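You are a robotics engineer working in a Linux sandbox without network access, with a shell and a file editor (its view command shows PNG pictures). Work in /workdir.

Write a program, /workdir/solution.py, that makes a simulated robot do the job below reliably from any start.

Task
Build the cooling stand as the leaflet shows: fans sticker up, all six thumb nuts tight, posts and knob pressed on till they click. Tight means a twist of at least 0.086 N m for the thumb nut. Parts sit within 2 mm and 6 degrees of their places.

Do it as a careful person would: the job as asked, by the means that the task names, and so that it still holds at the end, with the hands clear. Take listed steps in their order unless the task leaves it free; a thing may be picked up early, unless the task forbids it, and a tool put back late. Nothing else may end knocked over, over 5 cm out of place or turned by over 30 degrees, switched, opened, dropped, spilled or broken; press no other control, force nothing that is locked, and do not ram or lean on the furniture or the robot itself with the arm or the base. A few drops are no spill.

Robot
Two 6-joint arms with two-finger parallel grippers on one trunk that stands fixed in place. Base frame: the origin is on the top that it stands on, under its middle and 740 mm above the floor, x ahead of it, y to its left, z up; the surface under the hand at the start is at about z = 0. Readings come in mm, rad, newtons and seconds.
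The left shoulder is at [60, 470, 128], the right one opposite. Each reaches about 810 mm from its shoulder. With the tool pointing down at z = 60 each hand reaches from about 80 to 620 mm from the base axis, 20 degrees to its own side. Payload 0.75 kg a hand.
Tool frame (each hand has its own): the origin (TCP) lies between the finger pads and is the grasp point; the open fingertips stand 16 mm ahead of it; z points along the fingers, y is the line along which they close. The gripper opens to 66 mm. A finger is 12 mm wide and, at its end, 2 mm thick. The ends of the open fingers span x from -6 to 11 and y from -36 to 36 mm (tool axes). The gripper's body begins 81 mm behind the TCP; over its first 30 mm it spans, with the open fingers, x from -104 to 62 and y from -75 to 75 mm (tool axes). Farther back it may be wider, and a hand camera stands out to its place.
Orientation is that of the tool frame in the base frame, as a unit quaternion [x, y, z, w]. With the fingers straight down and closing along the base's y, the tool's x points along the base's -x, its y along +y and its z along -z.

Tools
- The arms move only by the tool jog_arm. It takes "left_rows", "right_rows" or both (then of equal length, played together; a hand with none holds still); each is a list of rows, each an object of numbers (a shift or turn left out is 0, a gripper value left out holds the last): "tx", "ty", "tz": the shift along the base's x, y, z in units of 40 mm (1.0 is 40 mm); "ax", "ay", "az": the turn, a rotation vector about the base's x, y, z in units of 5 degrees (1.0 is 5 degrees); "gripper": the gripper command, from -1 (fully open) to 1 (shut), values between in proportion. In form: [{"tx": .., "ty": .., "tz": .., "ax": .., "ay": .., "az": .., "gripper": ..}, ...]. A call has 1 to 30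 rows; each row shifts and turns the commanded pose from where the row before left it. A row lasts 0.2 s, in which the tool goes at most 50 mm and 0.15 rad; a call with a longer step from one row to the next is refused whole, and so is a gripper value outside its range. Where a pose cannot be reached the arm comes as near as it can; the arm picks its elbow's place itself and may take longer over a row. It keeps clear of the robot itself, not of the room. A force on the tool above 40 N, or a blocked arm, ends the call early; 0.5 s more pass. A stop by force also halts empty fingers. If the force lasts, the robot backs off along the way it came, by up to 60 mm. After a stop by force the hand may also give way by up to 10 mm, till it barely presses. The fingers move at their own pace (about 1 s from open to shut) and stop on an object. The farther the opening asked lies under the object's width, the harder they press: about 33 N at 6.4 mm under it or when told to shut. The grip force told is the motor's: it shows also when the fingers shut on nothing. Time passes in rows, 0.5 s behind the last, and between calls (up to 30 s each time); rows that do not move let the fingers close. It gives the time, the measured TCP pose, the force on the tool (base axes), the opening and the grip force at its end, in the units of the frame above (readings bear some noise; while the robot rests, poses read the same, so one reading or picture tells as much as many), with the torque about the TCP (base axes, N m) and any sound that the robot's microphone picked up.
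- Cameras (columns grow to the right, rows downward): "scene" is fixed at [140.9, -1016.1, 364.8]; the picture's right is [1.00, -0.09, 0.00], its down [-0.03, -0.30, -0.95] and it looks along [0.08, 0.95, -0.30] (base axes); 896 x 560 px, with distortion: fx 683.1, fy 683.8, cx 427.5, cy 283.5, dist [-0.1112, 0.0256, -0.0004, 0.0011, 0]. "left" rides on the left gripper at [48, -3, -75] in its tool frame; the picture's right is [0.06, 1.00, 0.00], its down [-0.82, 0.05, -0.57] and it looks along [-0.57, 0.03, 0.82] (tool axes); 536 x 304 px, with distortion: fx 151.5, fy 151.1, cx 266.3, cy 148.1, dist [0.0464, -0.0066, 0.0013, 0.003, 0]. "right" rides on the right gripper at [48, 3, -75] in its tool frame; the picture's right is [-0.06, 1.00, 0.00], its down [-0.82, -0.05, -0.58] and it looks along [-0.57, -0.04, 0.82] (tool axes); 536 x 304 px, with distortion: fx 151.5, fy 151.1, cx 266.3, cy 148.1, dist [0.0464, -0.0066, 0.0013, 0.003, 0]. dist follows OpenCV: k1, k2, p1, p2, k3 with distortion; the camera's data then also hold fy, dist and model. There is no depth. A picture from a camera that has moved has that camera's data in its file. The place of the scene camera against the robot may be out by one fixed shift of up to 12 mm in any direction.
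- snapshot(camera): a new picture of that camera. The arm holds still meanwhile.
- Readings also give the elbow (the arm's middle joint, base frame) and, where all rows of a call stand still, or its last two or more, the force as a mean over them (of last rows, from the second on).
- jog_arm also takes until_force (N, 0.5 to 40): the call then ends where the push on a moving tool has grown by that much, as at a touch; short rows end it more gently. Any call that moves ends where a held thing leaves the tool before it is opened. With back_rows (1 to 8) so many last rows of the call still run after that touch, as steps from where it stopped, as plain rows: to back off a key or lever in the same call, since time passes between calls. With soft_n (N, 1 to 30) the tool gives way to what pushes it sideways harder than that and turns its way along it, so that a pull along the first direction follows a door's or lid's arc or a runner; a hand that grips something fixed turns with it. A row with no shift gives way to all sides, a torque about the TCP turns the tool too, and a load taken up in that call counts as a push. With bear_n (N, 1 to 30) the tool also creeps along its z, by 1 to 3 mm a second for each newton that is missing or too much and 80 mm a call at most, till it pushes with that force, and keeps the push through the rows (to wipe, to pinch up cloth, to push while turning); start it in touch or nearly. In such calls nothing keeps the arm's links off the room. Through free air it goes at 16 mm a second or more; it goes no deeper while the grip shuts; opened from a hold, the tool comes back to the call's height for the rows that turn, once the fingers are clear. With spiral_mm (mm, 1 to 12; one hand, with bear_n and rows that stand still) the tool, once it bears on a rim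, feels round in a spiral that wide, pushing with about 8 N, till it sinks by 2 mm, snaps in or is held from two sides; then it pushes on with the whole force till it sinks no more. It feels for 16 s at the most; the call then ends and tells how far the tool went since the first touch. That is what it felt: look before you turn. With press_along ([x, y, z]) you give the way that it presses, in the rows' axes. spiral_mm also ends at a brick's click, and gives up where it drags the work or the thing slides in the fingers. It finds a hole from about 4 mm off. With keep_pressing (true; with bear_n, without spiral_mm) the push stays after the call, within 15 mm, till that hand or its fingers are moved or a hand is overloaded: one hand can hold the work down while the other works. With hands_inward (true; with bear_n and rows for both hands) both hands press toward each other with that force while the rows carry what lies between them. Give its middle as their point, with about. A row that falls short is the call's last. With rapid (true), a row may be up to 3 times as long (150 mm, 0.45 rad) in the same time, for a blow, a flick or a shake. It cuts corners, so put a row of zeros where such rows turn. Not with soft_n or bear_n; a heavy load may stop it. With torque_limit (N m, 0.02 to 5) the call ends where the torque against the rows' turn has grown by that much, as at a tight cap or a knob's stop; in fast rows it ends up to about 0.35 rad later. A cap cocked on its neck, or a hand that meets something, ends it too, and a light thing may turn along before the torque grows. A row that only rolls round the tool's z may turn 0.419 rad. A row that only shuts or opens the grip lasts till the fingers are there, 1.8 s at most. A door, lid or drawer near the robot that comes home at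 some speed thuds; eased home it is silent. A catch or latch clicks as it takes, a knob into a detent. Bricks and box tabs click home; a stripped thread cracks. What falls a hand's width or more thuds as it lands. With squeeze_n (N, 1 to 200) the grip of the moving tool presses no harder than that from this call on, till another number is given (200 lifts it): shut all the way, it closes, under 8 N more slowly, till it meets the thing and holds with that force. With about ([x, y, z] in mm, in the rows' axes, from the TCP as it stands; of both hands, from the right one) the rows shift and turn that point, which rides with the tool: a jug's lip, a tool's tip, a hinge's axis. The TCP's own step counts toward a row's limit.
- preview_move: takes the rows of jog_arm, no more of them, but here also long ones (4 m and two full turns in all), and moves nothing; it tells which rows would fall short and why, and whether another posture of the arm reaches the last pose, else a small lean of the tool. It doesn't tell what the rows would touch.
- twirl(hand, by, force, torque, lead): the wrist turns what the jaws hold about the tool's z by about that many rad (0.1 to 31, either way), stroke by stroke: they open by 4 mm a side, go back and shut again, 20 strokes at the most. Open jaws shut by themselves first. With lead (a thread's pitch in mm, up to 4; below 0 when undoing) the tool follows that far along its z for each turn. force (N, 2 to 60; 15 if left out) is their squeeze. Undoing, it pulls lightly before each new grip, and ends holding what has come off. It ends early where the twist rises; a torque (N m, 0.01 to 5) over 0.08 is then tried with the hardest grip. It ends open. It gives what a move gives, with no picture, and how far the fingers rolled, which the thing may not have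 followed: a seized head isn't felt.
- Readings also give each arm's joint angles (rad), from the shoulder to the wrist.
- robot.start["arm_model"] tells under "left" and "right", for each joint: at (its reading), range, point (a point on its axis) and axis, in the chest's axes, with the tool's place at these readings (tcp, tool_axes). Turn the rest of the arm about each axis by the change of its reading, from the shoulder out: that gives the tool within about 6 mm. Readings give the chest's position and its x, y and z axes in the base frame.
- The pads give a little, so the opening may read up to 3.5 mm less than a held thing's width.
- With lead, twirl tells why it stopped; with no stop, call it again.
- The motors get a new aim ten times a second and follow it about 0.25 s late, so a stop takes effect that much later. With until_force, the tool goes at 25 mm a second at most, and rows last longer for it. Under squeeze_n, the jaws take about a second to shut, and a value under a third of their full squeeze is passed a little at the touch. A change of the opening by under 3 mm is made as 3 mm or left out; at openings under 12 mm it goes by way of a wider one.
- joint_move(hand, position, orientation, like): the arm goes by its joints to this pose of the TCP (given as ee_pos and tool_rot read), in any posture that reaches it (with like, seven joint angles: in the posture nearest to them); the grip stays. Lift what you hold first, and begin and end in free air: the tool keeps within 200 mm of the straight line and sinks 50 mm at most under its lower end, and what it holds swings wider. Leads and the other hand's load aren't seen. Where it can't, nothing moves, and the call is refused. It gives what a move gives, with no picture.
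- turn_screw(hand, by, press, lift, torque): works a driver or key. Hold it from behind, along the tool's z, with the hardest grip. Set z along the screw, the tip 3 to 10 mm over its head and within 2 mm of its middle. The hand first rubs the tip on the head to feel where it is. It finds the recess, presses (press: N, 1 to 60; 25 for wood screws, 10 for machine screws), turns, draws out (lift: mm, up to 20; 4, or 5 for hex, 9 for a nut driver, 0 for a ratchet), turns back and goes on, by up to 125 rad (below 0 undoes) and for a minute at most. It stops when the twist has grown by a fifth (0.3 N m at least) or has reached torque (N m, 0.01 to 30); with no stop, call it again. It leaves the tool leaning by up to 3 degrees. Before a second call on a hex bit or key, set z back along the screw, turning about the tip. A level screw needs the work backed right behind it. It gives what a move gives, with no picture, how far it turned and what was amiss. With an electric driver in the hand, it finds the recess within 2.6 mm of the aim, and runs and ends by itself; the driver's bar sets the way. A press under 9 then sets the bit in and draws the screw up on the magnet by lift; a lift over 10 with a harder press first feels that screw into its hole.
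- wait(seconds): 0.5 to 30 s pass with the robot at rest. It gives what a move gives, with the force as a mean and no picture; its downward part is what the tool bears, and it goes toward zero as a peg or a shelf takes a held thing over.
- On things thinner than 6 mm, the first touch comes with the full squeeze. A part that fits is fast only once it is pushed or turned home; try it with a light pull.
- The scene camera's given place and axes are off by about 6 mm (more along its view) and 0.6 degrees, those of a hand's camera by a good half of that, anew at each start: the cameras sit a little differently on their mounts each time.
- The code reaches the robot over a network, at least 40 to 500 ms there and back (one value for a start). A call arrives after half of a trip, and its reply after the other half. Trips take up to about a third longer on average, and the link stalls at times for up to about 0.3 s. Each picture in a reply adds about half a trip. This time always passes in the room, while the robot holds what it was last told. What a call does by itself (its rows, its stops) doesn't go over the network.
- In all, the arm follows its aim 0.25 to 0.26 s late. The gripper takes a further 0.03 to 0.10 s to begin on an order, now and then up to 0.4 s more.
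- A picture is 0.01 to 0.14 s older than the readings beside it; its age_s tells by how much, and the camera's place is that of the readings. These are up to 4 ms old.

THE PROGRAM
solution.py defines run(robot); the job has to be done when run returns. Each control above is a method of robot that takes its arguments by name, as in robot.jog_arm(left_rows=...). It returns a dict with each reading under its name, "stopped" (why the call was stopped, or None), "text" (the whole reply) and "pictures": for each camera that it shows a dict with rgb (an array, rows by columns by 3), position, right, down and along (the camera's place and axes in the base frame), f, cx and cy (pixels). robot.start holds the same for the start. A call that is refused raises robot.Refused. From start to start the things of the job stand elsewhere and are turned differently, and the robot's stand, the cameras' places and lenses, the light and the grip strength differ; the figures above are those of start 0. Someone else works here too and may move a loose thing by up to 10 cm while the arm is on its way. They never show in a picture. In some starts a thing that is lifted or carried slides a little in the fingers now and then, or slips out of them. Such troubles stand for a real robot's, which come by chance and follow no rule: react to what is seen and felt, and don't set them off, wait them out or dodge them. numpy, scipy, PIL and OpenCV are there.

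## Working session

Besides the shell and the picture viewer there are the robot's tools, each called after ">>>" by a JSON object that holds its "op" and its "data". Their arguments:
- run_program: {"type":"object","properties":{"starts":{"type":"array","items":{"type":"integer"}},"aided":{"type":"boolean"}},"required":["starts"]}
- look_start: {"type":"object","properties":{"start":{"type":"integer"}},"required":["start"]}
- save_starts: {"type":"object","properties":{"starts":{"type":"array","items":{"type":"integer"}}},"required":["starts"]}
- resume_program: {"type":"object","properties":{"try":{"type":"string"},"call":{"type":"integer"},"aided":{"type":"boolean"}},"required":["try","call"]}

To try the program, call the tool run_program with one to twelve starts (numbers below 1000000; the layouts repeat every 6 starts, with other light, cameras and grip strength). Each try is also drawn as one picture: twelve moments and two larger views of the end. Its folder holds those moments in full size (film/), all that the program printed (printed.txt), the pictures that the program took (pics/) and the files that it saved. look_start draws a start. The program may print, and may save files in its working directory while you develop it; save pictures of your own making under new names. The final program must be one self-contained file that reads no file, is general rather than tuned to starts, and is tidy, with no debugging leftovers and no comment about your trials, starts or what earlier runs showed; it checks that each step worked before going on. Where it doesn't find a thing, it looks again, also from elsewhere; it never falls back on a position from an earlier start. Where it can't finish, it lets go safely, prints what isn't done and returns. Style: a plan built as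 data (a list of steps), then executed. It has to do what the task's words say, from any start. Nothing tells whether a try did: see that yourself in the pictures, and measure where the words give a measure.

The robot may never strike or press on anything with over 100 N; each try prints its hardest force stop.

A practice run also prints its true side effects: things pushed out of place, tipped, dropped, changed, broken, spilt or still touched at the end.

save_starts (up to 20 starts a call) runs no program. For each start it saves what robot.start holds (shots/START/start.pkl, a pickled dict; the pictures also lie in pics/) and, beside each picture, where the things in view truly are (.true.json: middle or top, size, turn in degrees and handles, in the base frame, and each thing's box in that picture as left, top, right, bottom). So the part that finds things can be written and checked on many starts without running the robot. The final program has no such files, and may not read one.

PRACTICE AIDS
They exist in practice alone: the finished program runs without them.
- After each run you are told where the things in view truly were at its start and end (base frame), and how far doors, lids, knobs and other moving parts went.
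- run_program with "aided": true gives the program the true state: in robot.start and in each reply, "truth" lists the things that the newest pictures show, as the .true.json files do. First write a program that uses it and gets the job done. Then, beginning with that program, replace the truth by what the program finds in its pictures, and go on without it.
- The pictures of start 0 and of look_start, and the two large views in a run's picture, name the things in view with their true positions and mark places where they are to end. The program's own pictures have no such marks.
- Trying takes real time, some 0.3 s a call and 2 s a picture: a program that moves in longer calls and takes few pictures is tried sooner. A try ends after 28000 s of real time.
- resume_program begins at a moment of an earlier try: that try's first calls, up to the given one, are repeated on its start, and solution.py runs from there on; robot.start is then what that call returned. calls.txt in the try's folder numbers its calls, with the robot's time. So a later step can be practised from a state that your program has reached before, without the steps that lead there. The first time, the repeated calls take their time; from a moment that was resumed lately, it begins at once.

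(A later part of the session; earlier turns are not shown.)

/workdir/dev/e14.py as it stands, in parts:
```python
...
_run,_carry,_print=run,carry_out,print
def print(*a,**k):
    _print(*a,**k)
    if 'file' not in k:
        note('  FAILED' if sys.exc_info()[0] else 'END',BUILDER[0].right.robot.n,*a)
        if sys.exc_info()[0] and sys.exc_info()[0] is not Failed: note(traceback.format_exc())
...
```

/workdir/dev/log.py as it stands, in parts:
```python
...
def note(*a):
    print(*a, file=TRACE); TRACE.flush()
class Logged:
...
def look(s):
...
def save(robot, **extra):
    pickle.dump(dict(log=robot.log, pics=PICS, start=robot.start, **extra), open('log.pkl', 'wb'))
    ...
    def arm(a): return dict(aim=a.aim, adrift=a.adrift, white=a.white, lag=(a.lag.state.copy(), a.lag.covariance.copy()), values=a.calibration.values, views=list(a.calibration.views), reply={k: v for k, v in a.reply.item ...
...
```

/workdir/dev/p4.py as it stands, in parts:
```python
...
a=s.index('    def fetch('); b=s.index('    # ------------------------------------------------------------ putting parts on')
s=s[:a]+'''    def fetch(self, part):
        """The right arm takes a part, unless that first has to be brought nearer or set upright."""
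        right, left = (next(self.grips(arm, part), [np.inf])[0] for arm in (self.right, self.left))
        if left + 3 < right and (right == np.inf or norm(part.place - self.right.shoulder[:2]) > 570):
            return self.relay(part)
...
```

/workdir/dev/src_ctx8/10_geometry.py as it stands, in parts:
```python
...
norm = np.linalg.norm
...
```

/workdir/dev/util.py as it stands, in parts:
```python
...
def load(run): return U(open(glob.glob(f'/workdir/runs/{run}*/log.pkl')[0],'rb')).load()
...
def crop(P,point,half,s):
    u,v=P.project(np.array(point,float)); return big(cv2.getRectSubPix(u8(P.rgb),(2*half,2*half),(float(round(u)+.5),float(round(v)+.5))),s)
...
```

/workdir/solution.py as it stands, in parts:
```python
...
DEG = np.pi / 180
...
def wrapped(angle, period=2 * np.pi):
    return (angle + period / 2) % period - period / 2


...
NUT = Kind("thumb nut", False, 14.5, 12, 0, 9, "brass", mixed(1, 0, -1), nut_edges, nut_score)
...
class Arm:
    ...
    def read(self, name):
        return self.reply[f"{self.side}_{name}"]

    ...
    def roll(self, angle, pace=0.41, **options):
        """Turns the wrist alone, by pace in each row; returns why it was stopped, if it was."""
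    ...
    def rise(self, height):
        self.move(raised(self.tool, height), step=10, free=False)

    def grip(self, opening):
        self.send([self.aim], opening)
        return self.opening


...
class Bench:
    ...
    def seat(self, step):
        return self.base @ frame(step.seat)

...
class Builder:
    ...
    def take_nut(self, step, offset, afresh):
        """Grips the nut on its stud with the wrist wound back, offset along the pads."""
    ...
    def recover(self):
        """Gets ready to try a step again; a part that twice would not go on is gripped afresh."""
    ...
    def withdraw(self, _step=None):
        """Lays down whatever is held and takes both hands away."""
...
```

View /workdir/runs/037_start96/film.png

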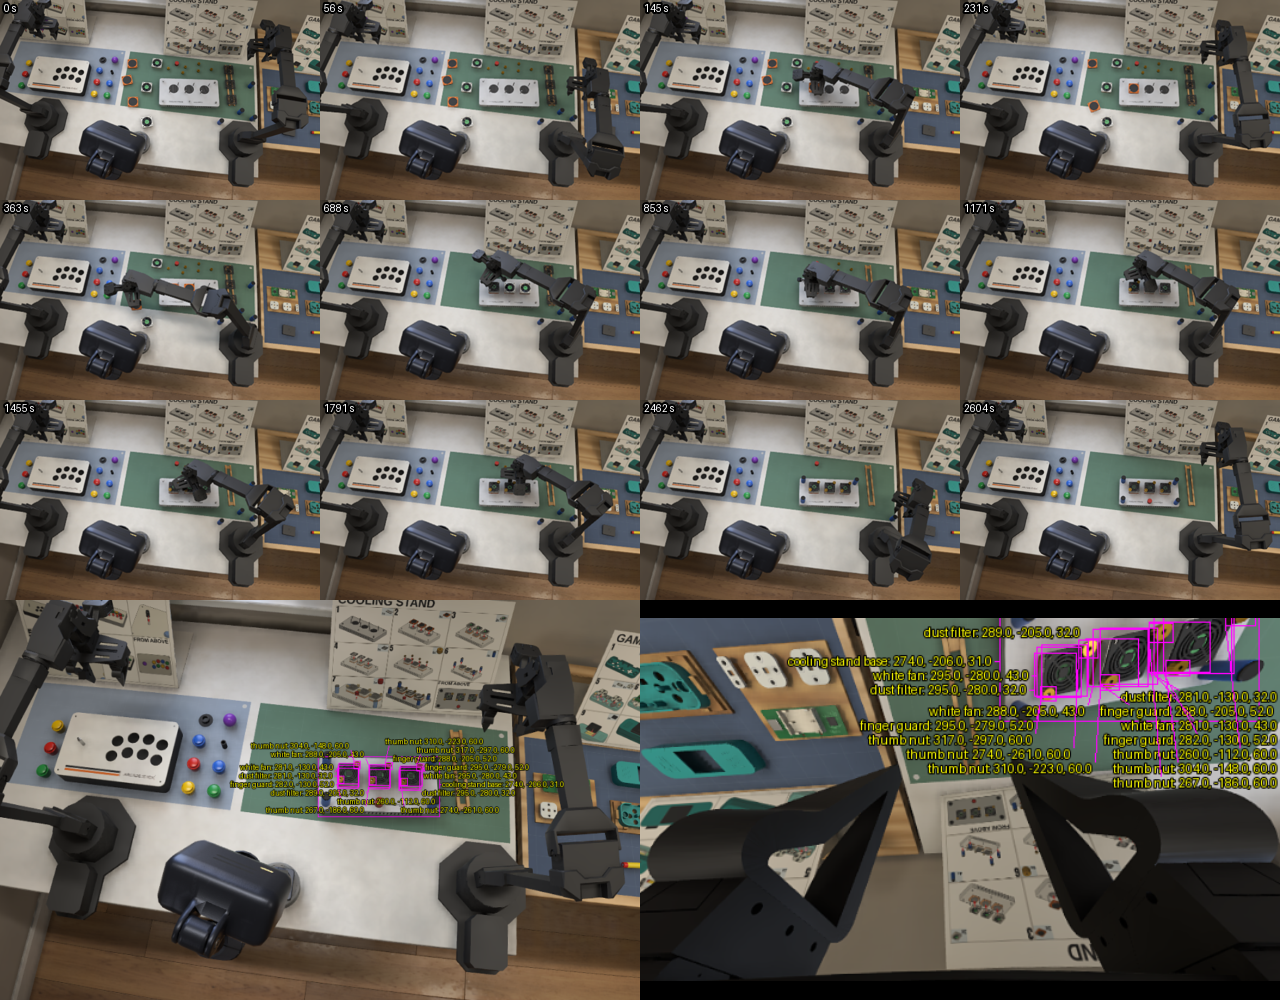

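```bash
cd /workdir; cat > dev/a88.py <<'E'
import glob,sys
from PIL import Image, ImageDraw
run=sys.argv[1]
ds=sorted(glob.glob(f'/workdir/runs/{run}_start*'))
tiles=[]
for d in ds:
    f=sorted(glob.glob(d+'/film/*.png'))[-1]
    im=Image.open(f).convert('RGB'); w,h=im.size
    c=im.crop((int(w*.44),int(h*.30),int(w*.76),int(h*.62))).resize((400,250),Image.LANCZOS)
    ImageDraw.Draw(c).text((4,4),d.split('start')[-1],fill=(255,255,0))
    tiles.append(c)
print(im.size)
S=Image.new('RGB',(1200,250*((len(tiles)+2)//3)))
for k,t in enumerate(tiles): S.paste(t,(400*(k%3),250*(k//3)))
S.save('/workdir/v/a.png')
E
python3 dev/a88.py 037; ls runs/037_start73/pics | tail -4; ls runs/037_start73/pics | wc -l
```

```text
(640, 400)
958_right.json
958_right.png
991_right.json
991_right.png
304
```

View /workdir/v/a.png

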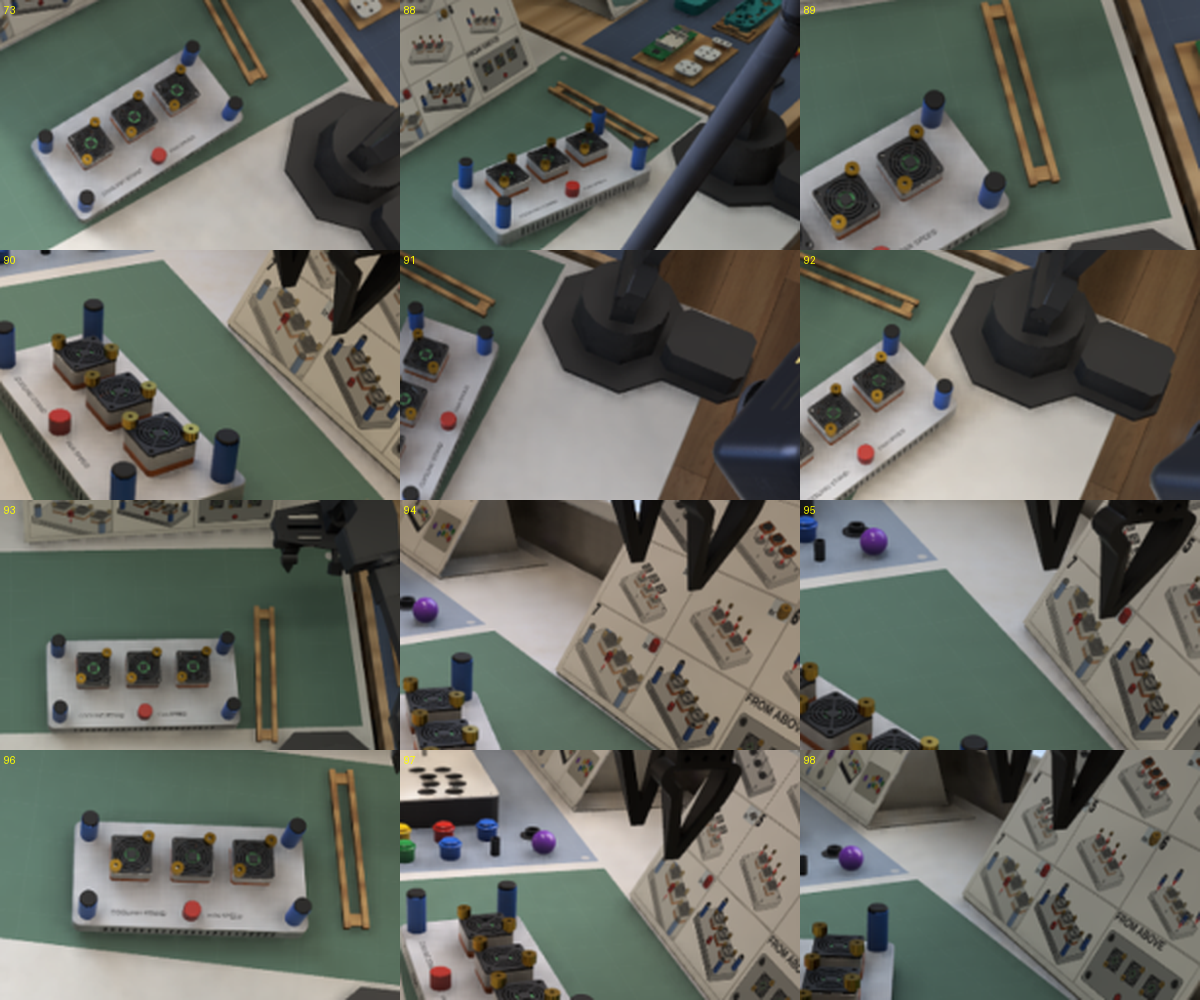

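```bash
cd /workdir; ls runs/037_start73/pics | head -8; cat runs/037_start73/pics/000_scene.json 2>/dev/null | head -40
```

```text
000_left.json
000_left.png
000_right.json
000_right.png
000_scene.json
000_scene.png
005_right.json
005_right.png
{"position": [-14.9, 104.5, 1131.8], "right": [-0.5009, -0.8655, 0.0], "down": [-0.8272, 0.4788, -0.294], "along": [0.2544, -0.1473, -0.9558], "f": 584.8, "cx": 427.5, "cy": 283.5, "fy": 585.4, "dist": [-0.1112, 0.0256, -0.0004, 0.0011, 0], "model": "radial", "age_s": 0.107}
```

```bash
cd /workdir; cat > dev/a88.py <<'E'
import glob,sys,json
import numpy as np
from PIL import Image, ImageDraw
run=sys.argv[1]
ds=sorted(glob.glob(f'/workdir/runs/{run}_start*'))
tiles=[]
for d in ds:
    f=sorted(glob.glob(d+'/film/*.png'))[-1]
    im=Image.open(f).convert('RGB'); w,h=im.size
    c=json.load(open(d+'/pics/000_scene.json'))
    R=np.array([c['right'],c['down'],c['along']])
    P=np.array([[245+a,-208+b,z] for a in(-100,100) for b in(-170,170) for z in (0,75)])-c['position']
    L=P@R.T; uv=(L[:,:2]/L[:,2:]*c['f']+[c['cx'],c['cy']])*w/896
    m=(uv.max(0)+uv.min(0))/2; s=max(np.ptp(uv[:,0]),np.ptp(uv[:,1])*1.4)/2
    t=im.crop((int(m[0]-s),int(m[1]-s/1.4),int(m[0]+s),int(m[1]+s/1.4))).resize((400,286),Image.LANCZOS)
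    ImageDraw.Draw(t).text((4,4),d.split('start')[-1],fill=(255,255,0))
    tiles.append(t)
S=Image.new('RGB',(1200,286*((len(tiles)+2)//3)))
for k,t in enumerate(tiles): S.paste(t,(400*(k%3),286*(k//3)))
S.save('/workdir/v/a.png')
E
python3 dev/a88.py 037
```

```text
(no output)
```

View /workdir/v/a.png

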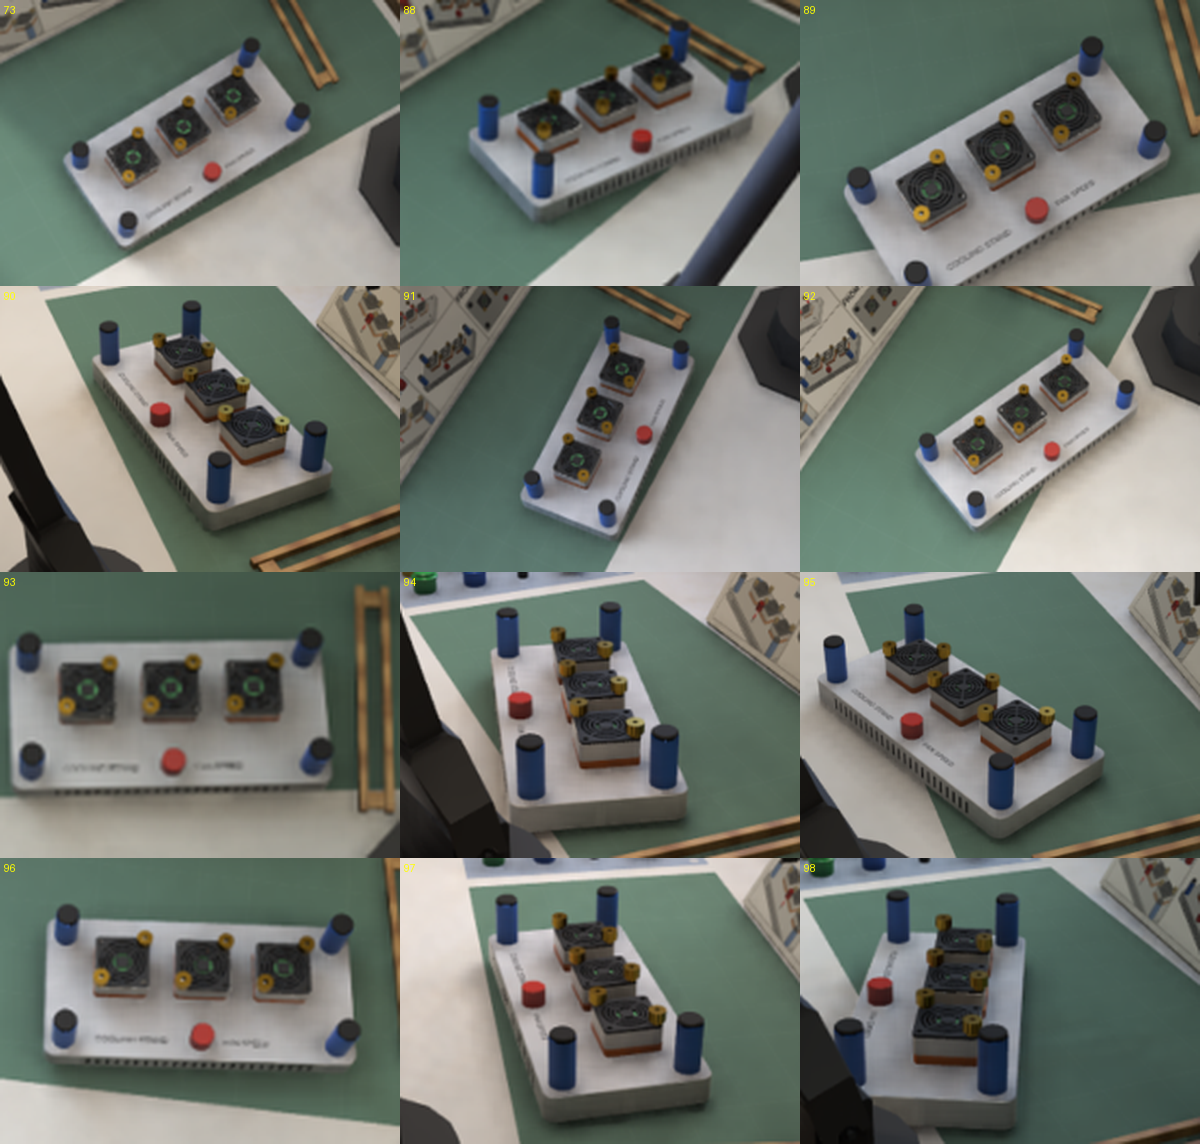

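```bash
cd /workdir/dev; cat > a89.py <<'E'
import numpy as np
# true end poses of run 037: base x y turn | squares x y z turn (9) | nuts x y z (6)
T={73:"256 -205 -87|271 -204 32 94,271 -204 43 -87,267 -129 52 3,267 -128 32 3,275 -278 43 -177,271 -204 52 3,275 -279 32 -177,267 -129 43 3,275 -279 52 -87|255 -260 60,250 -185 60,288 -148 60,292 -222 60,297 -297 60,246 -110 60",
88:"246 -216 -105|281 -148 32 -105,260 -220 43 -105,240 -293 52 -16,261 -221 32 -105,280 -149 43 -15,281 -148 52 -16,240 -293 32 -105,240 -293 43 -15,260 -221 52 -16|246 -196 60,274 -245 60,266 -124 60,254 -317 60,294 -173 60,227 -268 60",
89:"218 -215 -68|232 -210 32 -158,232 -209 43 -158,232 -210 52 -68,205 -140 32 -158,205 -139 43 -158,204 -140 52 -68,260 -279 32 112,259 -279 43 -68,259 -279 52 -69|206 -198 60,258 -220 60,234 -268 60,230 -151 60,178 -128 60,286 -290 60",
90:"268 -209 -83|274 -132 32 7,292 -282 43 -83,275 -133 52 7,283 -207 32 -173,274 -133 43 -83,283 -208 52 -83,292 -282 32 -173,283 -207 43 -173,292 -281 52 -83|305 -225 60,252 -115 60,261 -190 60,297 -150 60,314 -299 60,270 -264 60",
91:"256 -205 -86|265 -129 32 4,270 -205 43 -86,265 -130 52 4,271 -204 32 4,276 -279 43 -176,270 -205 52 4,275 -279 32 -86,265 -129 43 4,275 -279 52 -86|297 -297 60,249 -185 60,287 -148 60,292 -223 60,254 -260 60,244 -111 60",
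92:"223 -215 -114|268 -152 32 156,237 -220 43 -114,267 -152 52 -24,237 -220 32 156,267 -152 43 -114,237 -221 52 -24,206 -289 32 156,206 -289 43 -24,206 -289 52 -24|217 -316 60,197 -263 60,227 -194 60,278 -178 60,257 -126 60,247 -247 60",
93:"241 -199 -90|256 -124 32 0,256 -199 43 -90,256 -275 52 -91,256 -199 32 180,256 -125 43 -90,256 -200 52 0,255 -275 32 90,256 -274 43 180,256 -125 52 -1|236 -104 60,236 -254 60,276 -295 60,236 -179 60,276 -220 60,276 -145 60",
94:"245 -218 -105|280 -149 32 -105,260 -222 43 -105,240 -294 52 -15,259 -222 32 -105,279 -149 43 -15,279 -149 52 -15,240 -294 32 165,240 -294 43 -15,259 -221 52 -15|255 -318 60,293 -174 60,246 -197 60,226 -269 60,265 -125 60,274 -246 60",
95:"218 -214 -67|232 -208 32 -157,202 -140 43 -157,232 -209 52 -67,203 -139 32 113,233 -208 43 -157,202 -140 52 -67,262 -278 32 -157,262 -277 43 -67,262 -277 52 -67|176 -129 60,235 -267 60,288 -288 60,229 -150 60,206 -198 60,258 -219 60",
96:"274 -206 -85|281 -130 32 -85,295 -280 43 -85,288 -205 52 -85,289 -205 32 -85,281 -130 43 -85,282 -130 52 5,295 -280 32 -175,288 -205 43 -175,295 -279 52 -85|317 -297 60,260 -112 60,274 -261 60,304 -148 60,267 -186 60,310 -223 60",
97:"256 -205 -87|266 -130 32 4,270 -205 43 -87,266 -130 52 3,271 -205 32 -177,275 -280 43 -177,270 -205 52 3,275 -279 32 -176,266 -130 43 3,275 -280 52 -87|245 -111 60,292 -223 60,287 -149 60,254 -261 60,296 -298 60,249 -186 60",
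98:"220 -219 -115|265 -158 32 155,233 -226 43 -115,265 -158 52 -25,234 -226 32 155,265 -157 43 -115,234 -225 52 -24,203 -294 32 155,203 -294 43 -25,203 -294 52 -25|213 -320 60,193 -267 60,255 -131 60,275 -184 60,224 -199 60,244 -252 60"}
for s,t in T.items():
    b,sq,nu=[np.array([r.split() for r in p.split(',')],float) for p in t.split('|')]
    b=b[0]; a=np.radians(b[2]); R=np.array([[np.cos(a),-np.sin(a)],[np.sin(a),np.cos(a)]])
    seats=np.array([(x,15,z) for x in(-75,0,75) for z in (32,43.5,52.5)]+[(x+k,15+k,60) for x in(-75,0,75) for k in(-20,20)])
    P=np.vstack([sq[:,:3],nu]); P[:,:2]=(P[:,:2]-b[:2])@R
    D=np.linalg.norm(P[:,None]-seats,axis=2)
    print(s,'each seat once',sorted(D.argmin(1))==list(range(15)),'worst mm %.1f'%D.min(1).max(),'worst deg',np.abs((sq[:,3]-b[2]+45)%90-45).max())
E
python3 a89.py; cat log.py; cat e14.py; cat mk.sh; sed -n 1,80p e18.py
```

```text
73 each seat once True worst mm 1.5 worst deg 1.0
88 each seat once True worst mm 1.6 worst deg 1.0
89 each seat once True worst mm 1.5 worst deg 1.0
90 each seat once True worst mm 1.4 worst deg 0.0
91 each seat once True worst mm 1.5 worst deg 0.0
92 each seat once True worst mm 1.2 worst deg 0.0
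93 each seat once True worst mm 1.4 worst deg 1.0
94 each seat once True worst mm 1.2 worst deg 0.0
95 each seat once True worst mm 1.3 worst deg 0.0
96 each seat once True worst mm 1.5 worst deg 0.0
97 each seat once True worst mm 1.4 worst deg 1.0
98 each seat once True worst mm 1.4 worst deg 1.0


# ---- dev only
import pickle, os, time, sys, io, traceback
np.set_printoptions(precision=2, suppress=True, linewidth=200)
def show(T):
    x = untwist(T); return np.r_[x[:3], np.degrees(x[3:])]
TRACE = open('trace.txt', 'w')
def note(*a):
    print(*a, file=TRACE); TRACE.flush()
class Logged:
    def __init__(s, robot):
        s._r = robot; s.start = robot.start; s.Refused = robot.Refused; s.log = []; s.n = 0; s.tag = None; s.truth = robot.start.get('truth')
    def __getattr__(s, name):
        if name.startswith('__'): raise AttributeError(name)
        f = getattr(s._r, name)
        def call(**k):
            s.n += 1
            r = f(**k)
            if 'truth' in r: s.truth = r['truth']
            fr = sys._getframe(1); where = []
            while fr: where.append(fr.f_code.co_name); fr = fr.f_back
            s.log.append(dict(n=s.n, name=name, k=k, tag=s.tag, where=where[:8], r={a: b for a, b in r.items() if a != 'pictures'}))
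            return r
        return call
PICS = []; BUILDER = []
_look = Arm.look
def look(s):
    _snap = s.robot.snapshot; got = {}
    class R:
        def snapshot(_, **k):
            got['r'] = _snap(**k); return got['r']
    keep = s.robot; s.robot = R()
    try: p = _look(s)
    finally: s.robot = keep
    d = dict(got['r']['pictures'][s.side]); d['rgb'] = np.asarray(d['rgb'], np.uint8)
    B = BUILDER[0] if BUILDER else None
    PICS.append(dict(n=keep.n, tag=keep.tag, by=sys._getframe(1 + (sys._getframe(1).f_code.co_name == 'look_at')).f_code.co_name, data=d, pose=p.pose.copy(), tool=s.tool, q=s.q.copy(), opening=s.opening, side=s.side, white=s.white, truth=got['r'].get('truth'),
                     base=B and B.bench.base, built=B and [t.name for t in B.bench.built], held=s.held and (s.held.kind.name, s.held.pose.copy())))
    return p
Arm.look = look
def save(robot, **extra):
    pickle.dump(dict(log=robot.log, pics=PICS, start=robot.start, **extra), open('log.pkl', 'wb'))
def dump_state(B, n):
    def arm(a): return dict(aim=a.aim, adrift=a.adrift, white=a.white, lag=(a.lag.state.copy(), a.lag.covariance.copy()), values=a.calibration.values, views=list(a.calibration.views), reply={k: v for k, v in a.reply.items() if k != 'pictures'})
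    S = dict(left=arm(B.left), right=arm(B.right), base=B.bench.base, loose=[(p.kind.name, p.pose, p.support, p.distance) for p in B.bench.loose], built=[t.name for t in B.bench.built], held=B.right.held and (B.right.held.kind.name, B.right.held.pose), middle=B.middle, n=n, start=B.right.robot.start)
    os.makedirs('states', exist_ok=True); pickle.dump(S, open(f'states/{n}.pkl', 'wb'))
def load_state(robot, path, plan):
    S = pickle.load(open(path, 'rb')); robot.start = S['start']; robot.n = S['n']; B = Builder(robot); K = {k.name: k for k in KINDS}
    for a in (B.left, B.right):
        d = S[a.side]; a.aim = d['aim']; a.adrift = d['adrift']; a.white = d['white']; a.lag.state, a.lag.covariance = d['lag']; a.calibration.adopt(d['values']); a.calibration.views = d['views']; a.take(d['reply'])
    B.bench.base = S['base']; B.bench.loose = [Sighting(K[k], p, s, d) for k, p, s, d in S['loose']]; B.bench.built = [t for t in plan if t.name in S['built']]
    B.middle = S.get('middle', .85); B.right.held = S['held'] and Sighting(K[S["held"][0]], S["held"][1])
    return B
def traced(cls, name, after):
    f = getattr(cls, name)
    def g(s, *a, **k):
        r = f(s, *a, **k); after(s, r, *a, **k); return r
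    setattr(cls, name, g)
traced(Arm, 'settle', lambda s, r, goal, *a, **k: note('   settle', s.robot.n, round(r, 2), 'dz', round(s.tool[2, 3] - goal[2, 3], 2), 'lean', np.degrees(rotation_vector(goal[:3, :3] @ s.tool[:3, :3].T))))
traced(Arm, 'grip', lambda s, r, o, **k: note('   grip', s.robot.n, o, '->', r, s.read('grip_force'), 'tool', s.tool[:3, 3]))
def brief(r): return {k: v for k, v in r.items() if k not in ('truth', 'text', 'pictures', 'right_tool_rot', 'right_elbow', 'right_joint angles', 'right_ee_pos') and not k.startswith(('left', 'chest', 'right joints')) and v is not None}
# dev wrapper round the real run(): trace, states and pictures
traced(Builder,'choose_grip',lambda s,r,arm,p: note('  grasp',arm.side,p.kind.name,p.pose[:3,3],'spin',round(wrapped(yaw_of(p.pose@r)+np.pi-arm.bearing(p.place))/DEG),'pitch',round(np.arctan2(r[0,2],-r[2,2])/DEG),'x',round(apply(r,(0,0,TIP))[0])))
traced(Builder,'survey',lambda s,r,*a: note('survey',s.right.robot.n,' '.join(f"{p.kind.name[-4:]}({p.place[0]:.0f},{p.place[1]:.0f})" for p in s.bench.loose)))
_run,_carry,_print=run,carry_out,print
def print(*a,**k):
    _print(*a,**k)
    if 'file' not in k:
        note('  FAILED' if sys.exc_info()[0] else 'END',BUILDER[0].right.robot.n,*a)
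        if sys.exc_info()[0] and sys.exc_info()[0] is not Failed: note(traceback.format_exc())
def carry_out(builder,step):
    if not BUILDER: BUILDER.append(builder)
    robot=builder.right.robot; robot.tag=step.name; note(step.name,robot.n,'t',builder.right.reply['t'])
    ok=_carry(builder,step); dump_state(builder,robot.n); return ok
def run(robot):
    robot=Logged(robot)
    try: _run(robot)
    finally: save(robot)
#!/bin/sh
# mk.sh [extra files]: joins src/*.py and the extras into solution.py
cd /workdir/dev; cat src/*.py "$@" > ../solution.py
# test: every wanted part is dropped once, askew
import random
traced(Builder,'choose_grip',lambda s,r,arm,p: note('  grasp',arm.side,p.kind.name,p.pose[:3,3],'tilt',round(np.arccos(min(p.pose[2,2],1))/DEG),'spin',round(wrapped(yaw_of(p.pose@r)+np.pi-arm.bearing(p.place))/DEG),'pitch',round(np.arctan2(r[0,2],-r[2,2])/DEG),'lean',round(np.arccos(min(-(p.pose@r)[2,2],1))/DEG),'x',round(apply(r,(0,0,TIP))[0])))
traced(Builder,'put_down',lambda s,r,arm: note('  laid',arm.robot.n,arm.side,arm.tool[:3,3],'lean',round(np.arccos(min(-arm.tool[2,2],1))/DEG)))
TODO=[]; U=random.uniform; _line=Builder.line_up
def line_up(B,step):
    arm,bench,kind=B.right,B.bench,step.kind
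    if not TODO: return _line(B,step)
    TODO.pop()
    for _ in range(200):
        if kind is GUARD and U(0,1)<.7: at=STATIONS[random.randrange(2)]+U(28,40)*heading(random.randrange(4)*np.pi/2)+U(-8,8)*heading(U(0,7))
        elif kind.square and U(0,1)<.7: at=STATIONS[random.randrange(1,3)]+U(20,48)*heading(U(0,7))
        elif kind.square: at=np.array([U(-140,140),random.choice((-1,1))*U(72,88),0])
        else: at=np.array([U(-150,150),U(-75,140),0])
        at=apply(bench.base,at); at[2]=U(105,120)
        tool=pointing_down(at,arm.bearing(at)+U(-1.2,1.2),random.choice((-1,1))*(U(.35,.8) if kind in(FILTER,GUARD) else U(0,.5)),U(-.15,.15))
        if min(norm(p.place-at[:2])-p.kind.width/2 for p in bench.loose)>kind.width/2+15 and arm.allowed(tool,kind.travel_height): break
    arm.travel(tool,kind.travel_height); held,arm.held=arm.held,None; arm.grip(66); arm.grip(66); arm.held=held
    note('  DROPPED',arm.robot.n,at); arm.grip(0)
Builder.line_up=line_up
def run(robot):
    robot=Logged(robot); plan=make_plan(); random.seed(int(robot.start['right_ee_pos'][0]*10+robot.start['left_ee_pos'][1]*1000)+SEED); fails=[]
    try:
        B=Builder(robot); BUILDER.append(B); s=min(MODES,key=lambda k:norm(np.array(k)-robot.start['left_ee_pos'])); s=MODES[s] if norm(np.array(s)-robot.start['left_ee_pos'])<.6 else 80; mode='plain' if s==80 else 'move' if s<16 else 'drop'; print(mode); WANT=WANTS[mode]
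        for step in plan:
            if step.kind and step.name not in WANT: continue
            TODO[:]=[1]*bool(step.kind and mode=='drop')
            if step.kind and mode=='move':
                try: note('moving',robot.n); displace(B,step)
                except Exception as f: note('  displace failed',f if isinstance(f,Failed) else traceback.format_exc()); B.recover()
            for attempt in range(6):
                robot.tag=step.name; note(step.name,robot.n,'t',B.right.reply['t'])
                try:
                    if attempt: B.recover()
                    for action in step.actions:
                        if action!='screw_down' or step.name.endswith('1'): getattr(B,action)(step)
                    break
                except Exception as f:
                    note('  FAILED',robot.n,f if isinstance(f,Failed) else traceback.format_exc()); fails.append(step.name)
            else:
                print('gave up at',step.name)
                try: B.lift_clear(); B.right.held and B.put_down(B.right)
                except Failed: pass
            if B.lost: note('  FAILED still lost',[p.kind.name for p in B.lost]); B.lost=[]
            dump_state(B,robot.n)
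        print('done; retries',len(fails))
    finally: save(robot)
SEED=1; MODES={(395.8, 470.8, 204.7): 10, (395.5, 470.7, 204.3): 11, (395.9, 469.6, 205.4): 12, (395.4, 469.9, 203.8): 13, (396.7, 469.8, 285.5): 14, (396.1, 469.5, 238.4): 15, (395.6, 470.9, 204.5): 16, (395.5, 470.8, 204.2): 17, (290.0, 9.0, 219.2): 18, (289.6, 9.6, 217.9): 19}
SQ=[f'{k} {n}' for k in ('dust filter','fan','finger guard') for n in (1,2,3)]
WANTS=dict(plain=SQ[:4],move=SQ+['thumb nut 2','thumb nut 3','post 1','post 2','knob 1'],drop=[s for s in SQ if s[-1]!='3']+['thumb nut 2','thumb nut 3','post 1','knob 1'])
def displace(B,step):
    bench,kind=B.bench,step.kind; part=B.find_part(kind); arm=B.right
    if part.place[1]>-40:
        arm=B.left; B.park(B.right)
        if len(arm.calibration.views)<ENOUGH_VIEWS: B.calibrate(arm)
    rails=list(bench.rails); B.pick(arm,part); old=Sighting(kind,part.pose.copy(),1.,200.); spots=[]
    if kind is GUARD: old.pose=along=part.pose.copy()
    for _ in range(300):
        spot=old.place+U(60,100)*heading(U(0,7))[:2]; rim=np.r_[spot,0]+(kind.width/2+3)*heading(np.arange(12)*np.pi/6)
        if bench.gaps(rim).min()>4 and -535<spot[1]<(115 if spot[0]<490 and spot[0]>130 else 200): spots.append(spot)
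    spots.sort(key=lambda s:-norm(s-(280,-200))*U(.7,1.3))
    B.free_spots=lambda arm,kind: spots[:60]
    try: B.put_down(arm)
    finally: del B.free_spots
    note('  MOVED',arm.robot.n,old.place,bench.loose.pop().place); bench.loose.append(old); bench.rails=rails
    if arm is B.left: B.park(arm)
```

```bash
cd /workdir/dev; python3 - <<'E'
import pickle,glob
D=pickle.load(open(sorted(glob.glob('/workdir/runs/036_start*'))[0]+'/log.pkl','rb'))
for e in D['log'][::-1]:
    t=e['r'].get('truth')
    if t:
        print(e['name'],type(t))
        L=t if isinstance(t,list) else list(t.values())[0]
        for x in L:
            if 'nut' in str(x): print(x); break
        break
for e in D['log']:
    if 'torque_limit' in e['k']: print(e['n'],e['k']['torque_limit'],len(e['k']['right_rows']),e['r']['stopped'],e['r']['right_moment'])
E
```

```text
jog_arm <class 'list'>
{'name': 'thumb nut', 'centre': [248.0, -195.0, 64.0], 'size': [15.0, 14.0, 12.0], 'yaw': 64.0, 'tilt': 0, 'foot_top_z': [58.0, 70.0]}
```

```bash
cd /workdir/dev; cat > e19.py <<'E'
# after the real run(): twist every nut again to set torques and see by the truth whether it turns
_whole=run
def nut_truth(B,step):
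    B.right.look(); top=B.bench.seat(step)[:3,3]
    nuts=[t for t in B.right.robot.truth if t['name']=='thumb nut']
    base=[t for t in B.right.robot.truth if 'base' in t['name']]
    t=min(nuts,key=lambda t:norm(np.array(t['centre'][:2])-top[:2]))
    return t['yaw']-(base[0]['yaw'] if base else np.nan),t['centre']
def run(robot):
    robot=Logged(robot)
    try:
        _run(robot); B=BUILDER[0]; arm=B.right; robot.tag='test'; out=[]
        for step in [s for s in B.bench.built if s.kind is NUT]:
            turns=[]
            try:
                for k,limit in enumerate((0.086,0.11,0.13)):
                    B.take_nut(step,2.0,True); a,c=nut_truth(B,step); q=arm.q[5]
                    stopped=arm.roll(0.6,0.03,torque_limit=limit); m=arm.read('moment'); q=arm.q[5]-q
                    arm.grip(NUT.width+10); arm.rise(20); b,c=nut_truth(B,step)
                    note('  TWIST',step.name,limit,'nut turned',wrapped(b-a,180),'wrist',round(q/DEG),'stop','torque' in str(stopped),m,c)
                    turns.append(f"{wrapped(b-a,180):.0f}"+'?'*('torque' not in str(stopped)))
            except Exception as f:
                note('  test failed',traceback.format_exc()); B.recover()
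            out.append('/'.join(turns))
        _print('deg turned at .086/.11/.13:',' '.join(out)); B.withdraw()
    finally: save(robot)
E
./mk.sh log.py e14.py e19.py; python3 -c "import ast;ast.parse(open('../solution.py').read())"
```

```text
(no output)
```

>>> {"op": "run_program", "data": {"starts": [0,1,2,3,4,5], "aided": true}}

```text
start 0: the program ran to its end; ended at 2962 s after 1730 calls; force stops 0; side effects: none; picture: runs/038_start0/film.png
truly, at the start (base frame, mm): cooling stand base middle [274.0, -206.0, 31.0], turned -85.0 degrees; dust filter middle [198.0, 60.0, 4.0], turned -81.0 degrees; white fan middle [104.0, -21.0, 8.0], turned -71.0 degrees; finger guard middle [268.0, -420.0, 11.0], turned -84.0 degrees; dust filter middle [309.0, 107.0, 4.0], turned -69.0 degrees; white fan middle [280.0, 4.0, 8.0], turned -89.0 degrees; finger guard middle [349.0, -411.0, 11.0], turned -84.0 degrees; dust filter middle [406.0, 96.0, 4.0], turned -80.0 degrees; white fan middle [421.0, -31.0, 8.0], turned -92.0 degrees; finger guard middle [431.0, -402.0, 11.0], turned -84.0 degrees; thumb nut middle [419.0, -179.0, 6.0], turned 127.0 degrees; thumb nut middle [399.0, -93.0, 6.0], turned 96.0 degrees; thumb nut middle [384.0, -168.0, 6.0], turned 99.0 degrees; thumb nut middle [405.0, -246.0, 6.0], turned 80.0 degrees; thumb nut middle [447.0, -247.0, 6.0], turned 80.0 degrees; thumb nut middle [422.0, -313.0, 6.0], turned 66.0 degrees
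truly, at the end (base frame, mm): cooling stand base middle [268.0, -209.0, 31.0], turned -85.0 degrees; dust filter middle [276.0, -133.0, 32.0], turned 6.0 degrees; white fan middle [291.0, -282.0, 43.0], turned -85.0 degrees; finger guard middle [276.0, -133.0, 52.0], turned 5.0 degrees; dust filter middle [283.0, -208.0, 32.0], turned 96.0 degrees; white fan middle [283.0, -209.0, 43.0], turned -174.0 degrees; finger guard middle [283.0, -208.0, 52.0], turned -84.0 degrees; dust filter middle [291.0, -283.0, 32.0], turned -175.0 degrees; white fan middle [276.0, -134.0, 43.0], turned -85.0 degrees; finger guard middle [291.0, -283.0, 52.0], turned -85.0 degrees; thumb nut middle [269.0, -265.0, 60.0], turned 126.0 degrees; thumb nut middle [298.0, -151.0, 60.0], turned 86.0 degrees; thumb nut middle [305.0, -226.0, 60.0], turned 130.0 degrees; thumb nut middle [254.0, -115.0, 60.0], turned 84.0 degrees; thumb nut middle [312.0, -301.0, 60.0], turned -104.0 degrees; thumb nut middle [261.0, -190.0, 60.0], turned 15.0 degrees
The cooling stand is built.
deg turned at .086/.11/.13: 0/0/0 0/0/-2 -1/0/0 0/0/-1 0/0/0 0/-1/0

start 1: the program ran to its end; ended at 3084 s after 1702 calls; force stops 1, the hardest at 40 N; side effects: none; picture: runs/038_start1/film.png
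truly, at the start (base frame, mm): cooling stand base middle [258.0, -204.0, 31.0], turned -87.0 degrees; dust filter middle [95.0, -29.0, 4.0], turned -55.0 degrees; white fan middle [179.0, -5.0, 8.0], turned -99.0 degrees; finger guard middle [269.0, -416.0, 11.0], turned -96.0 degrees; dust filter middle [212.0, 108.0, 4.0], turned -75.0 degrees; white fan middle [256.0, -3.0, 8.0], turned -76.0 degrees; finger guard middle [351.0, -425.0, 11.0], turned -96.0 degrees; dust filter middle [308.0, 114.0, 4.0], turned -89.0 degrees; white fan middle [414.0, -20.0, 8.0], turned -74.0 degrees; finger guard middle [432.0, -434.0, 11.0], turned -96.0 degrees; thumb nut middle [312.0, 1.0, 6.0], turned 90.0 degrees; thumb nut middle [434.0, -184.0, 6.0], turned 111.0 degrees; thumb nut middle [367.0, -115.0, 6.0], turned 115.0 degrees; thumb nut middle [431.0, -243.0, 6.0], turned 63.0 degrees; thumb nut middle [377.0, -239.0, 6.0], turned 102.0 degrees; thumb nut middle [393.0, -282.0, 6.0], turned 78.0 degrees
truly, at the end (base frame, mm): cooling stand base middle [255.0, -206.0, 31.0], turned -87.0 degrees; dust filter middle [270.0, -205.0, 32.0], turned 3.0 degrees; white fan middle [270.0, -206.0, 43.0], turned -87.0 degrees; finger guard middle [271.0, -205.0, 52.0], turned 3.0 degrees; dust filter middle [266.0, -130.0, 32.0], turned -87.0 degrees; white fan middle [274.0, -281.0, 43.0], turned -177.0 degrees; finger guard middle [266.0, -130.0, 52.0], turned 3.0 degrees; dust filter middle [275.0, -281.0, 32.0], turned -177.0 degrees; white fan middle [266.0, -131.0, 43.0], turned 3.0 degrees; finger guard middle [275.0, -280.0, 52.0], turned -87.0 degrees; thumb nut middle [254.0, -261.0, 60.0], turned 21.0 degrees; thumb nut middle [296.0, -299.0, 60.0],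 turned 5.0 degrees; thumb nut middle [287.0, -149.0, 60.0], turned 122.0 degrees; thumb nut middle [249.0, -186.0, 60.0], turned -2.0 degrees; thumb nut middle [292.0, -224.0, 60.0], turned 112.0 degrees; thumb nut middle [245.0, -111.0, 60.0], turned 69.0 degrees
post 4: the right arm stopped: stopped in row 4 (right hand): the force on the tool passed its limit at 40 N (the readings are from after the stop); the commanded pose is now the measured one
The cooling stand is built.
deg turned at .086/.11/.13: 0/0/-1? -1/-1/-1 -1/-2/-2? 0/0/-1 0/0/-1 0/0/0

start 2: the program ran to its end; ended at 3022 s after 1733 calls; force stops 0; side effects: none; picture: runs/038_start2/film.png
truly, at the start (base frame, mm): cooling stand base middle [224.0, -214.0, 31.0], turned -114.0 degrees; dust filter middle [226.0, 117.0, 4.0], turned -113.0 degrees; white fan middle [169.0, -1.0, 8.0], turned -70.0 degrees; finger guard middle [251.0, -436.0, 11.0], turned -89.0 degrees; dust filter middle [306.0, 90.0, 4.0], turned -90.0 degrees; white fan middle [280.0, -3.0, 8.0], turned -110.0 degrees; finger guard middle [333.0, -435.0, 11.0], turned -89.0 degrees; dust filter middle [398.0, 94.0, 4.0], turned -67.0 degrees; white fan middle [402.0, 0.0, 8.0], turned -80.0 degrees; finger guard middle [415.0, -433.0, 11.0], turned -89.0 degrees; thumb nut middle [435.0, -149.0, 6.0], turned 110.0 degrees; thumb nut middle [452.0, -238.0, 6.0], turned 88.0 degrees; thumb nut middle [390.0, -130.0, 6.0], turned 100.0 degrees; thumb nut middle [406.0, -192.0, 6.0], turned 102.0 degrees; thumb nut middle [403.0, -256.0, 6.0], turned 105.0 degrees; thumb nut middle [409.0, -315.0, 6.0], turned 128.0 degrees
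truly, at the end (base frame, mm): cooling stand base middle [221.0, -218.0, 31.0], turned -114.0 degrees; dust filter middle [265.0, -155.0, 32.0], turned 156.0 degrees; white fan middle [235.0, -223.0, 43.0], turned -114.0 degrees; finger guard middle [265.0, -156.0, 52.0], turned -24.0 degrees; dust filter middle [234.0, -224.0, 32.0], turned -114.0 degrees; white fan middle [265.0, -156.0, 43.0], turned -114.0 degrees; finger guard middle [234.0, -224.0, 52.0], turned -24.0 degrees; dust filter middle [204.0, -293.0, 32.0], turned -114.0 degrees; white fan middle [204.0, -293.0, 43.0], turned -24.0 degrees; finger guard middle [203.0, -292.0, 52.0], turned -24.0 degrees; thumb nut middle [214.0, -319.0, 60.0], turned -21.0 degrees; thumb nut middle [194.0, -266.0, 60.0], turned -24.0 degrees; thumb nut middle [256.0, -129.0, 60.0], turned 105.0 degrees; thumb nut middle [276.0, -182.0, 60.0], turned 92.0 degrees; thumb nut middle [225.0, -197.0, 60.0], turned 100.0 degrees; thumb nut middle [245.0, -250.0, 60.0], turned 47.0 degrees
post 4: the post does not go over its pin
The cooling stand is built.
deg turned at .086/.11/.13: -4/0/-1 -1/0/0 -1/-1/0 -1/0/0 0/-6/0 0/0/-1

start 3: the program ran to its end; ended at 2993 s after 1715 calls; force stops 0; side effects: none; picture: runs/038_start3/film.png
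truly, at the start (base frame, mm): cooling stand base middle [241.0, -199.0, 31.0], turned -90.0 degrees; dust filter middle [115.0, -49.0, 4.0], turned -105.0 degrees; white fan middle [110.0, -134.0, 8.0], turned -82.0 degrees; finger guard middle [179.0, -389.0, 11.0], turned -95.0 degrees; dust filter middle [203.0, 118.0, 4.0], turned -91.0 degrees; white fan middle [275.0, 5.0, 8.0], turned -96.0 degrees; finger guard middle [260.0, -395.0, 11.0], turned -95.0 degrees; dust filter middle [472.0, 73.0, 4.0], turned -76.0 degrees; white fan middle [387.0, -6.0, 8.0], turned -94.0 degrees; finger guard middle [342.0, -402.0, 11.0], turned -95.0 degrees; thumb nut middle [403.0, -90.0, 6.0], turned 92.0 degrees; thumb nut middle [345.0, -140.0, 6.0], turned 78.0 degrees; thumb nut middle [351.0, -187.0, 6.0], turned 97.0 degrees; thumb nut middle [347.0, -268.0, 6.0], turned 122.0 degrees; thumb nut middle [415.0, -300.0, 6.0], turned 104.0 degrees; thumb nut middle [395.0, -208.0, 6.0], turned 99.0 degrees
truly, at the end (base frame, mm): cooling stand base middle [241.0, -199.0, 31.0], turned -90.0 degrees; dust filter middle [256.0, -125.0, 32.0], turned -1.0 degrees; white fan middle [255.0, -199.0, 43.0], turned -91.0 degrees; finger guard middle [255.0, -275.0, 52.0], turned -90.0 degrees; dust filter middle [256.0, -200.0, 32.0], turned -180.0 degrees; white fan middle [256.0, -125.0, 43.0], turned -90.0 degrees; finger guard middle [255.0, -200.0, 52.0], turned 0.0 degrees; dust filter middle [255.0, -275.0, 32.0], turned 180.0 degrees; white fan middle [255.0, -275.0, 43.0], turned 179.0 degrees; finger guard middle [256.0, -125.0, 52.0], turned -1.0 degrees; thumb nut middle [276.0, -145.0, 60.0], turned 43.0 degrees; thumb nut middle [275.0, -295.0, 60.0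], turned 44.0 degrees; thumb nut middle [236.0, -179.0, 60.0], turned 101.0 degrees; thumb nut middle [276.0, -220.0, 60.0], turned 154.0 degrees; thumb nut middle [235.0, -254.0, 60.0], turned 96.0 degrees; thumb nut middle [236.0, -104.0, 60.0], turned 60.0 degrees
thumb nut 6: the fingers did not close on the thumb nut
The cooling stand is built.
deg turned at .086/.11/.13: 0/-1/0 -1/0/-1 0/0/-1 0/-2/0 0/0/0 0/0/0

start 4: the program ran to its end; ended at 3346 s after 1782 calls; force stops 0; side effects: none; picture: runs/038_start4/film.png
truly, at the start (base frame, mm): cooling stand base middle [248.0, -216.0, 31.0], turned -105.0 degrees; dust filter middle [151.0, 81.0, 4.0], turned -91.0 degrees; white fan middle [202.0, -13.0, 8.0], turned -84.0 degrees; finger guard middle [222.0, -420.0, 11.0], turned -94.0 degrees; dust filter middle [297.0, 93.0, 4.0], turned -76.0 degrees; white fan middle [279.0, 3.0, 8.0], turned -103.0 degrees; finger guard middle [304.0, -425.0, 11.0], turned -94.0 degrees; dust filter middle [435.0, 99.0, 4.0], turned -89.0 degrees; white fan middle [412.0, 1.0, 8.0], turned -78.0 degrees; finger guard middle [386.0, -431.0, 11.0], turned -94.0 degrees; thumb nut middle [434.0, -220.0, 6.0], turned 65.0 degrees; thumb nut middle [386.0, -138.0, 6.0], turned 104.0 degrees; thumb nut middle [388.0, -203.0, 6.0], turned 91.0 degrees; thumb nut middle [422.0, -281.0, 6.0], turned 82.0 degrees; thumb nut middle [386.0, -289.0, 6.0], turned 92.0 degrees; thumb nut middle [419.0, -331.0, 6.0], turned 111.0 degrees
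truly, at the end (base frame, mm): cooling stand base middle [240.0, -221.0, 31.0], turned -106.0 degrees; dust filter middle [274.0, -153.0, 32.0], turned -106.0 degrees; white fan middle [254.0, -225.0, 43.0], turned -106.0 degrees; finger guard middle [234.0, -297.0, 52.0], turned -16.0 degrees; dust filter middle [255.0, -225.0, 32.0], turned -105.0 degrees; white fan middle [274.0, -152.0, 43.0], turned -16.0 degrees; finger guard middle [274.0, -153.0, 52.0], turned -16.0 degrees; dust filter middle [235.0, -298.0, 32.0], turned -106.0 degrees; white fan middle [234.0, -297.0, 43.0], turned -16.0 degrees; finger guard middle [254.0, -225.0, 52.0], turned -16.0 degrees; thumb nut middle [248.0, -322.0, 60.0], turned 50.0 degrees; thumb nut middle [289.0, -177.0, 60.0], turned 83.0 degrees; thumb nut middle [241.0, -200.0, 60.0], turned 96.0 degrees; thumb nut middle [268.0, -250.0, 60.0], turned 60.0 degrees; thumb nut middle [261.0, -128.0, 60.0], turned 97.0 degrees; thumb nut middle [221.0, -273.0, 60.0], turned 116.0 degrees
The cooling stand is built.
deg turned at .086/.11/.13: -2/-7/0 0/-1/0 1/-2/-1 0/0/-1 -1/-1/-1 0/0/-1

start 5: the program ran to its end; ended at 3205 s after 1626 calls; force stops 0; side effects: none; picture: runs/038_start5/film.png
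truly, at the start (base frame, mm): cooling stand base middle [224.0, -209.0, 31.0], turned -68.0 degrees; dust filter middle [226.0, 123.0, 4.0], turned -82.0 degrees; white fan middle [145.0, 2.0, 8.0], turned -95.0 degrees; finger guard middle [261.0, -418.0, 11.0], turned -90.0 degrees; dust filter middle [296.0, 97.0, 4.0], turned -87.0 degrees; white fan middle [313.0, -8.0, 8.0], turned -90.0 degrees; finger guard middle [343.0, -418.0, 11.0], turned -90.0 degrees; dust filter middle [382.0, 123.0, 4.0], turned -77.0 degrees; white fan middle [429.0, 4.0, 8.0], turned -90.0 degrees; finger guard middle [425.0, -418.0, 11.0], turned -90.0 degrees; thumb nut middle [400.0, -47.0, 6.0], turned 59.0 degrees; thumb nut middle [425.0, -213.0, 6.0], turned 72.0 degrees; thumb nut middle [377.0, -118.0, 6.0], turned 103.0 degrees; thumb nut middle [371.0, -240.0, 6.0], turned 125.0 degrees; thumb nut middle [402.0, -284.0, 6.0], turned 84.0 degrees; thumb nut middle [427.0, -353.0, 6.0], turned 55.0 degrees
truly, at the end (base frame, mm): cooling stand base middle [216.0, -216.0, 31.0], turned -67.0 degrees; dust filter middle [231.0, -211.0, 32.0], turned -157.0 degrees; white fan middle [202.0, -142.0, 43.0], turned -158.0 degrees; finger guard middle [259.0, -280.0, 52.0], turned -67.0 degrees; dust filter middle [201.0, -141.0, 32.0], turned 113.0 degrees; white fan middle [230.0, -211.0, 43.0], turned -157.0 degrees; finger guard middle [202.0, -141.0, 52.0], turned -68.0 degrees; dust filter middle [259.0, -280.0, 32.0], turned -157.0 degrees; white fan middle [259.0, -280.0, 43.0], turned -68.0 degrees; finger guard middle [230.0, -211.0, 52.0], turned -68.0 degrees; thumb nut middle [204.0, -200.0, 60.0], turned 17.0 degrees; thumb nut middle [233.0, -269.0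, 60.0], turned 19.0 degrees; thumb nut middle [256.0, -221.0, 60.0], turned 160.0 degrees; thumb nut middle [175.0, -131.0, 60.0], turned 135.0 degrees; thumb nut middle [228.0, -152.0, 60.0], turned 84.0 degrees; thumb nut middle [285.0, -291.0, 60.0], turned 11.0 degrees
The cooling stand is built.
deg turned at .086/.11/.13:  0/-1/-1 0/0/-1 -1/0/-2 0/0/0 -1?/-1/0
```

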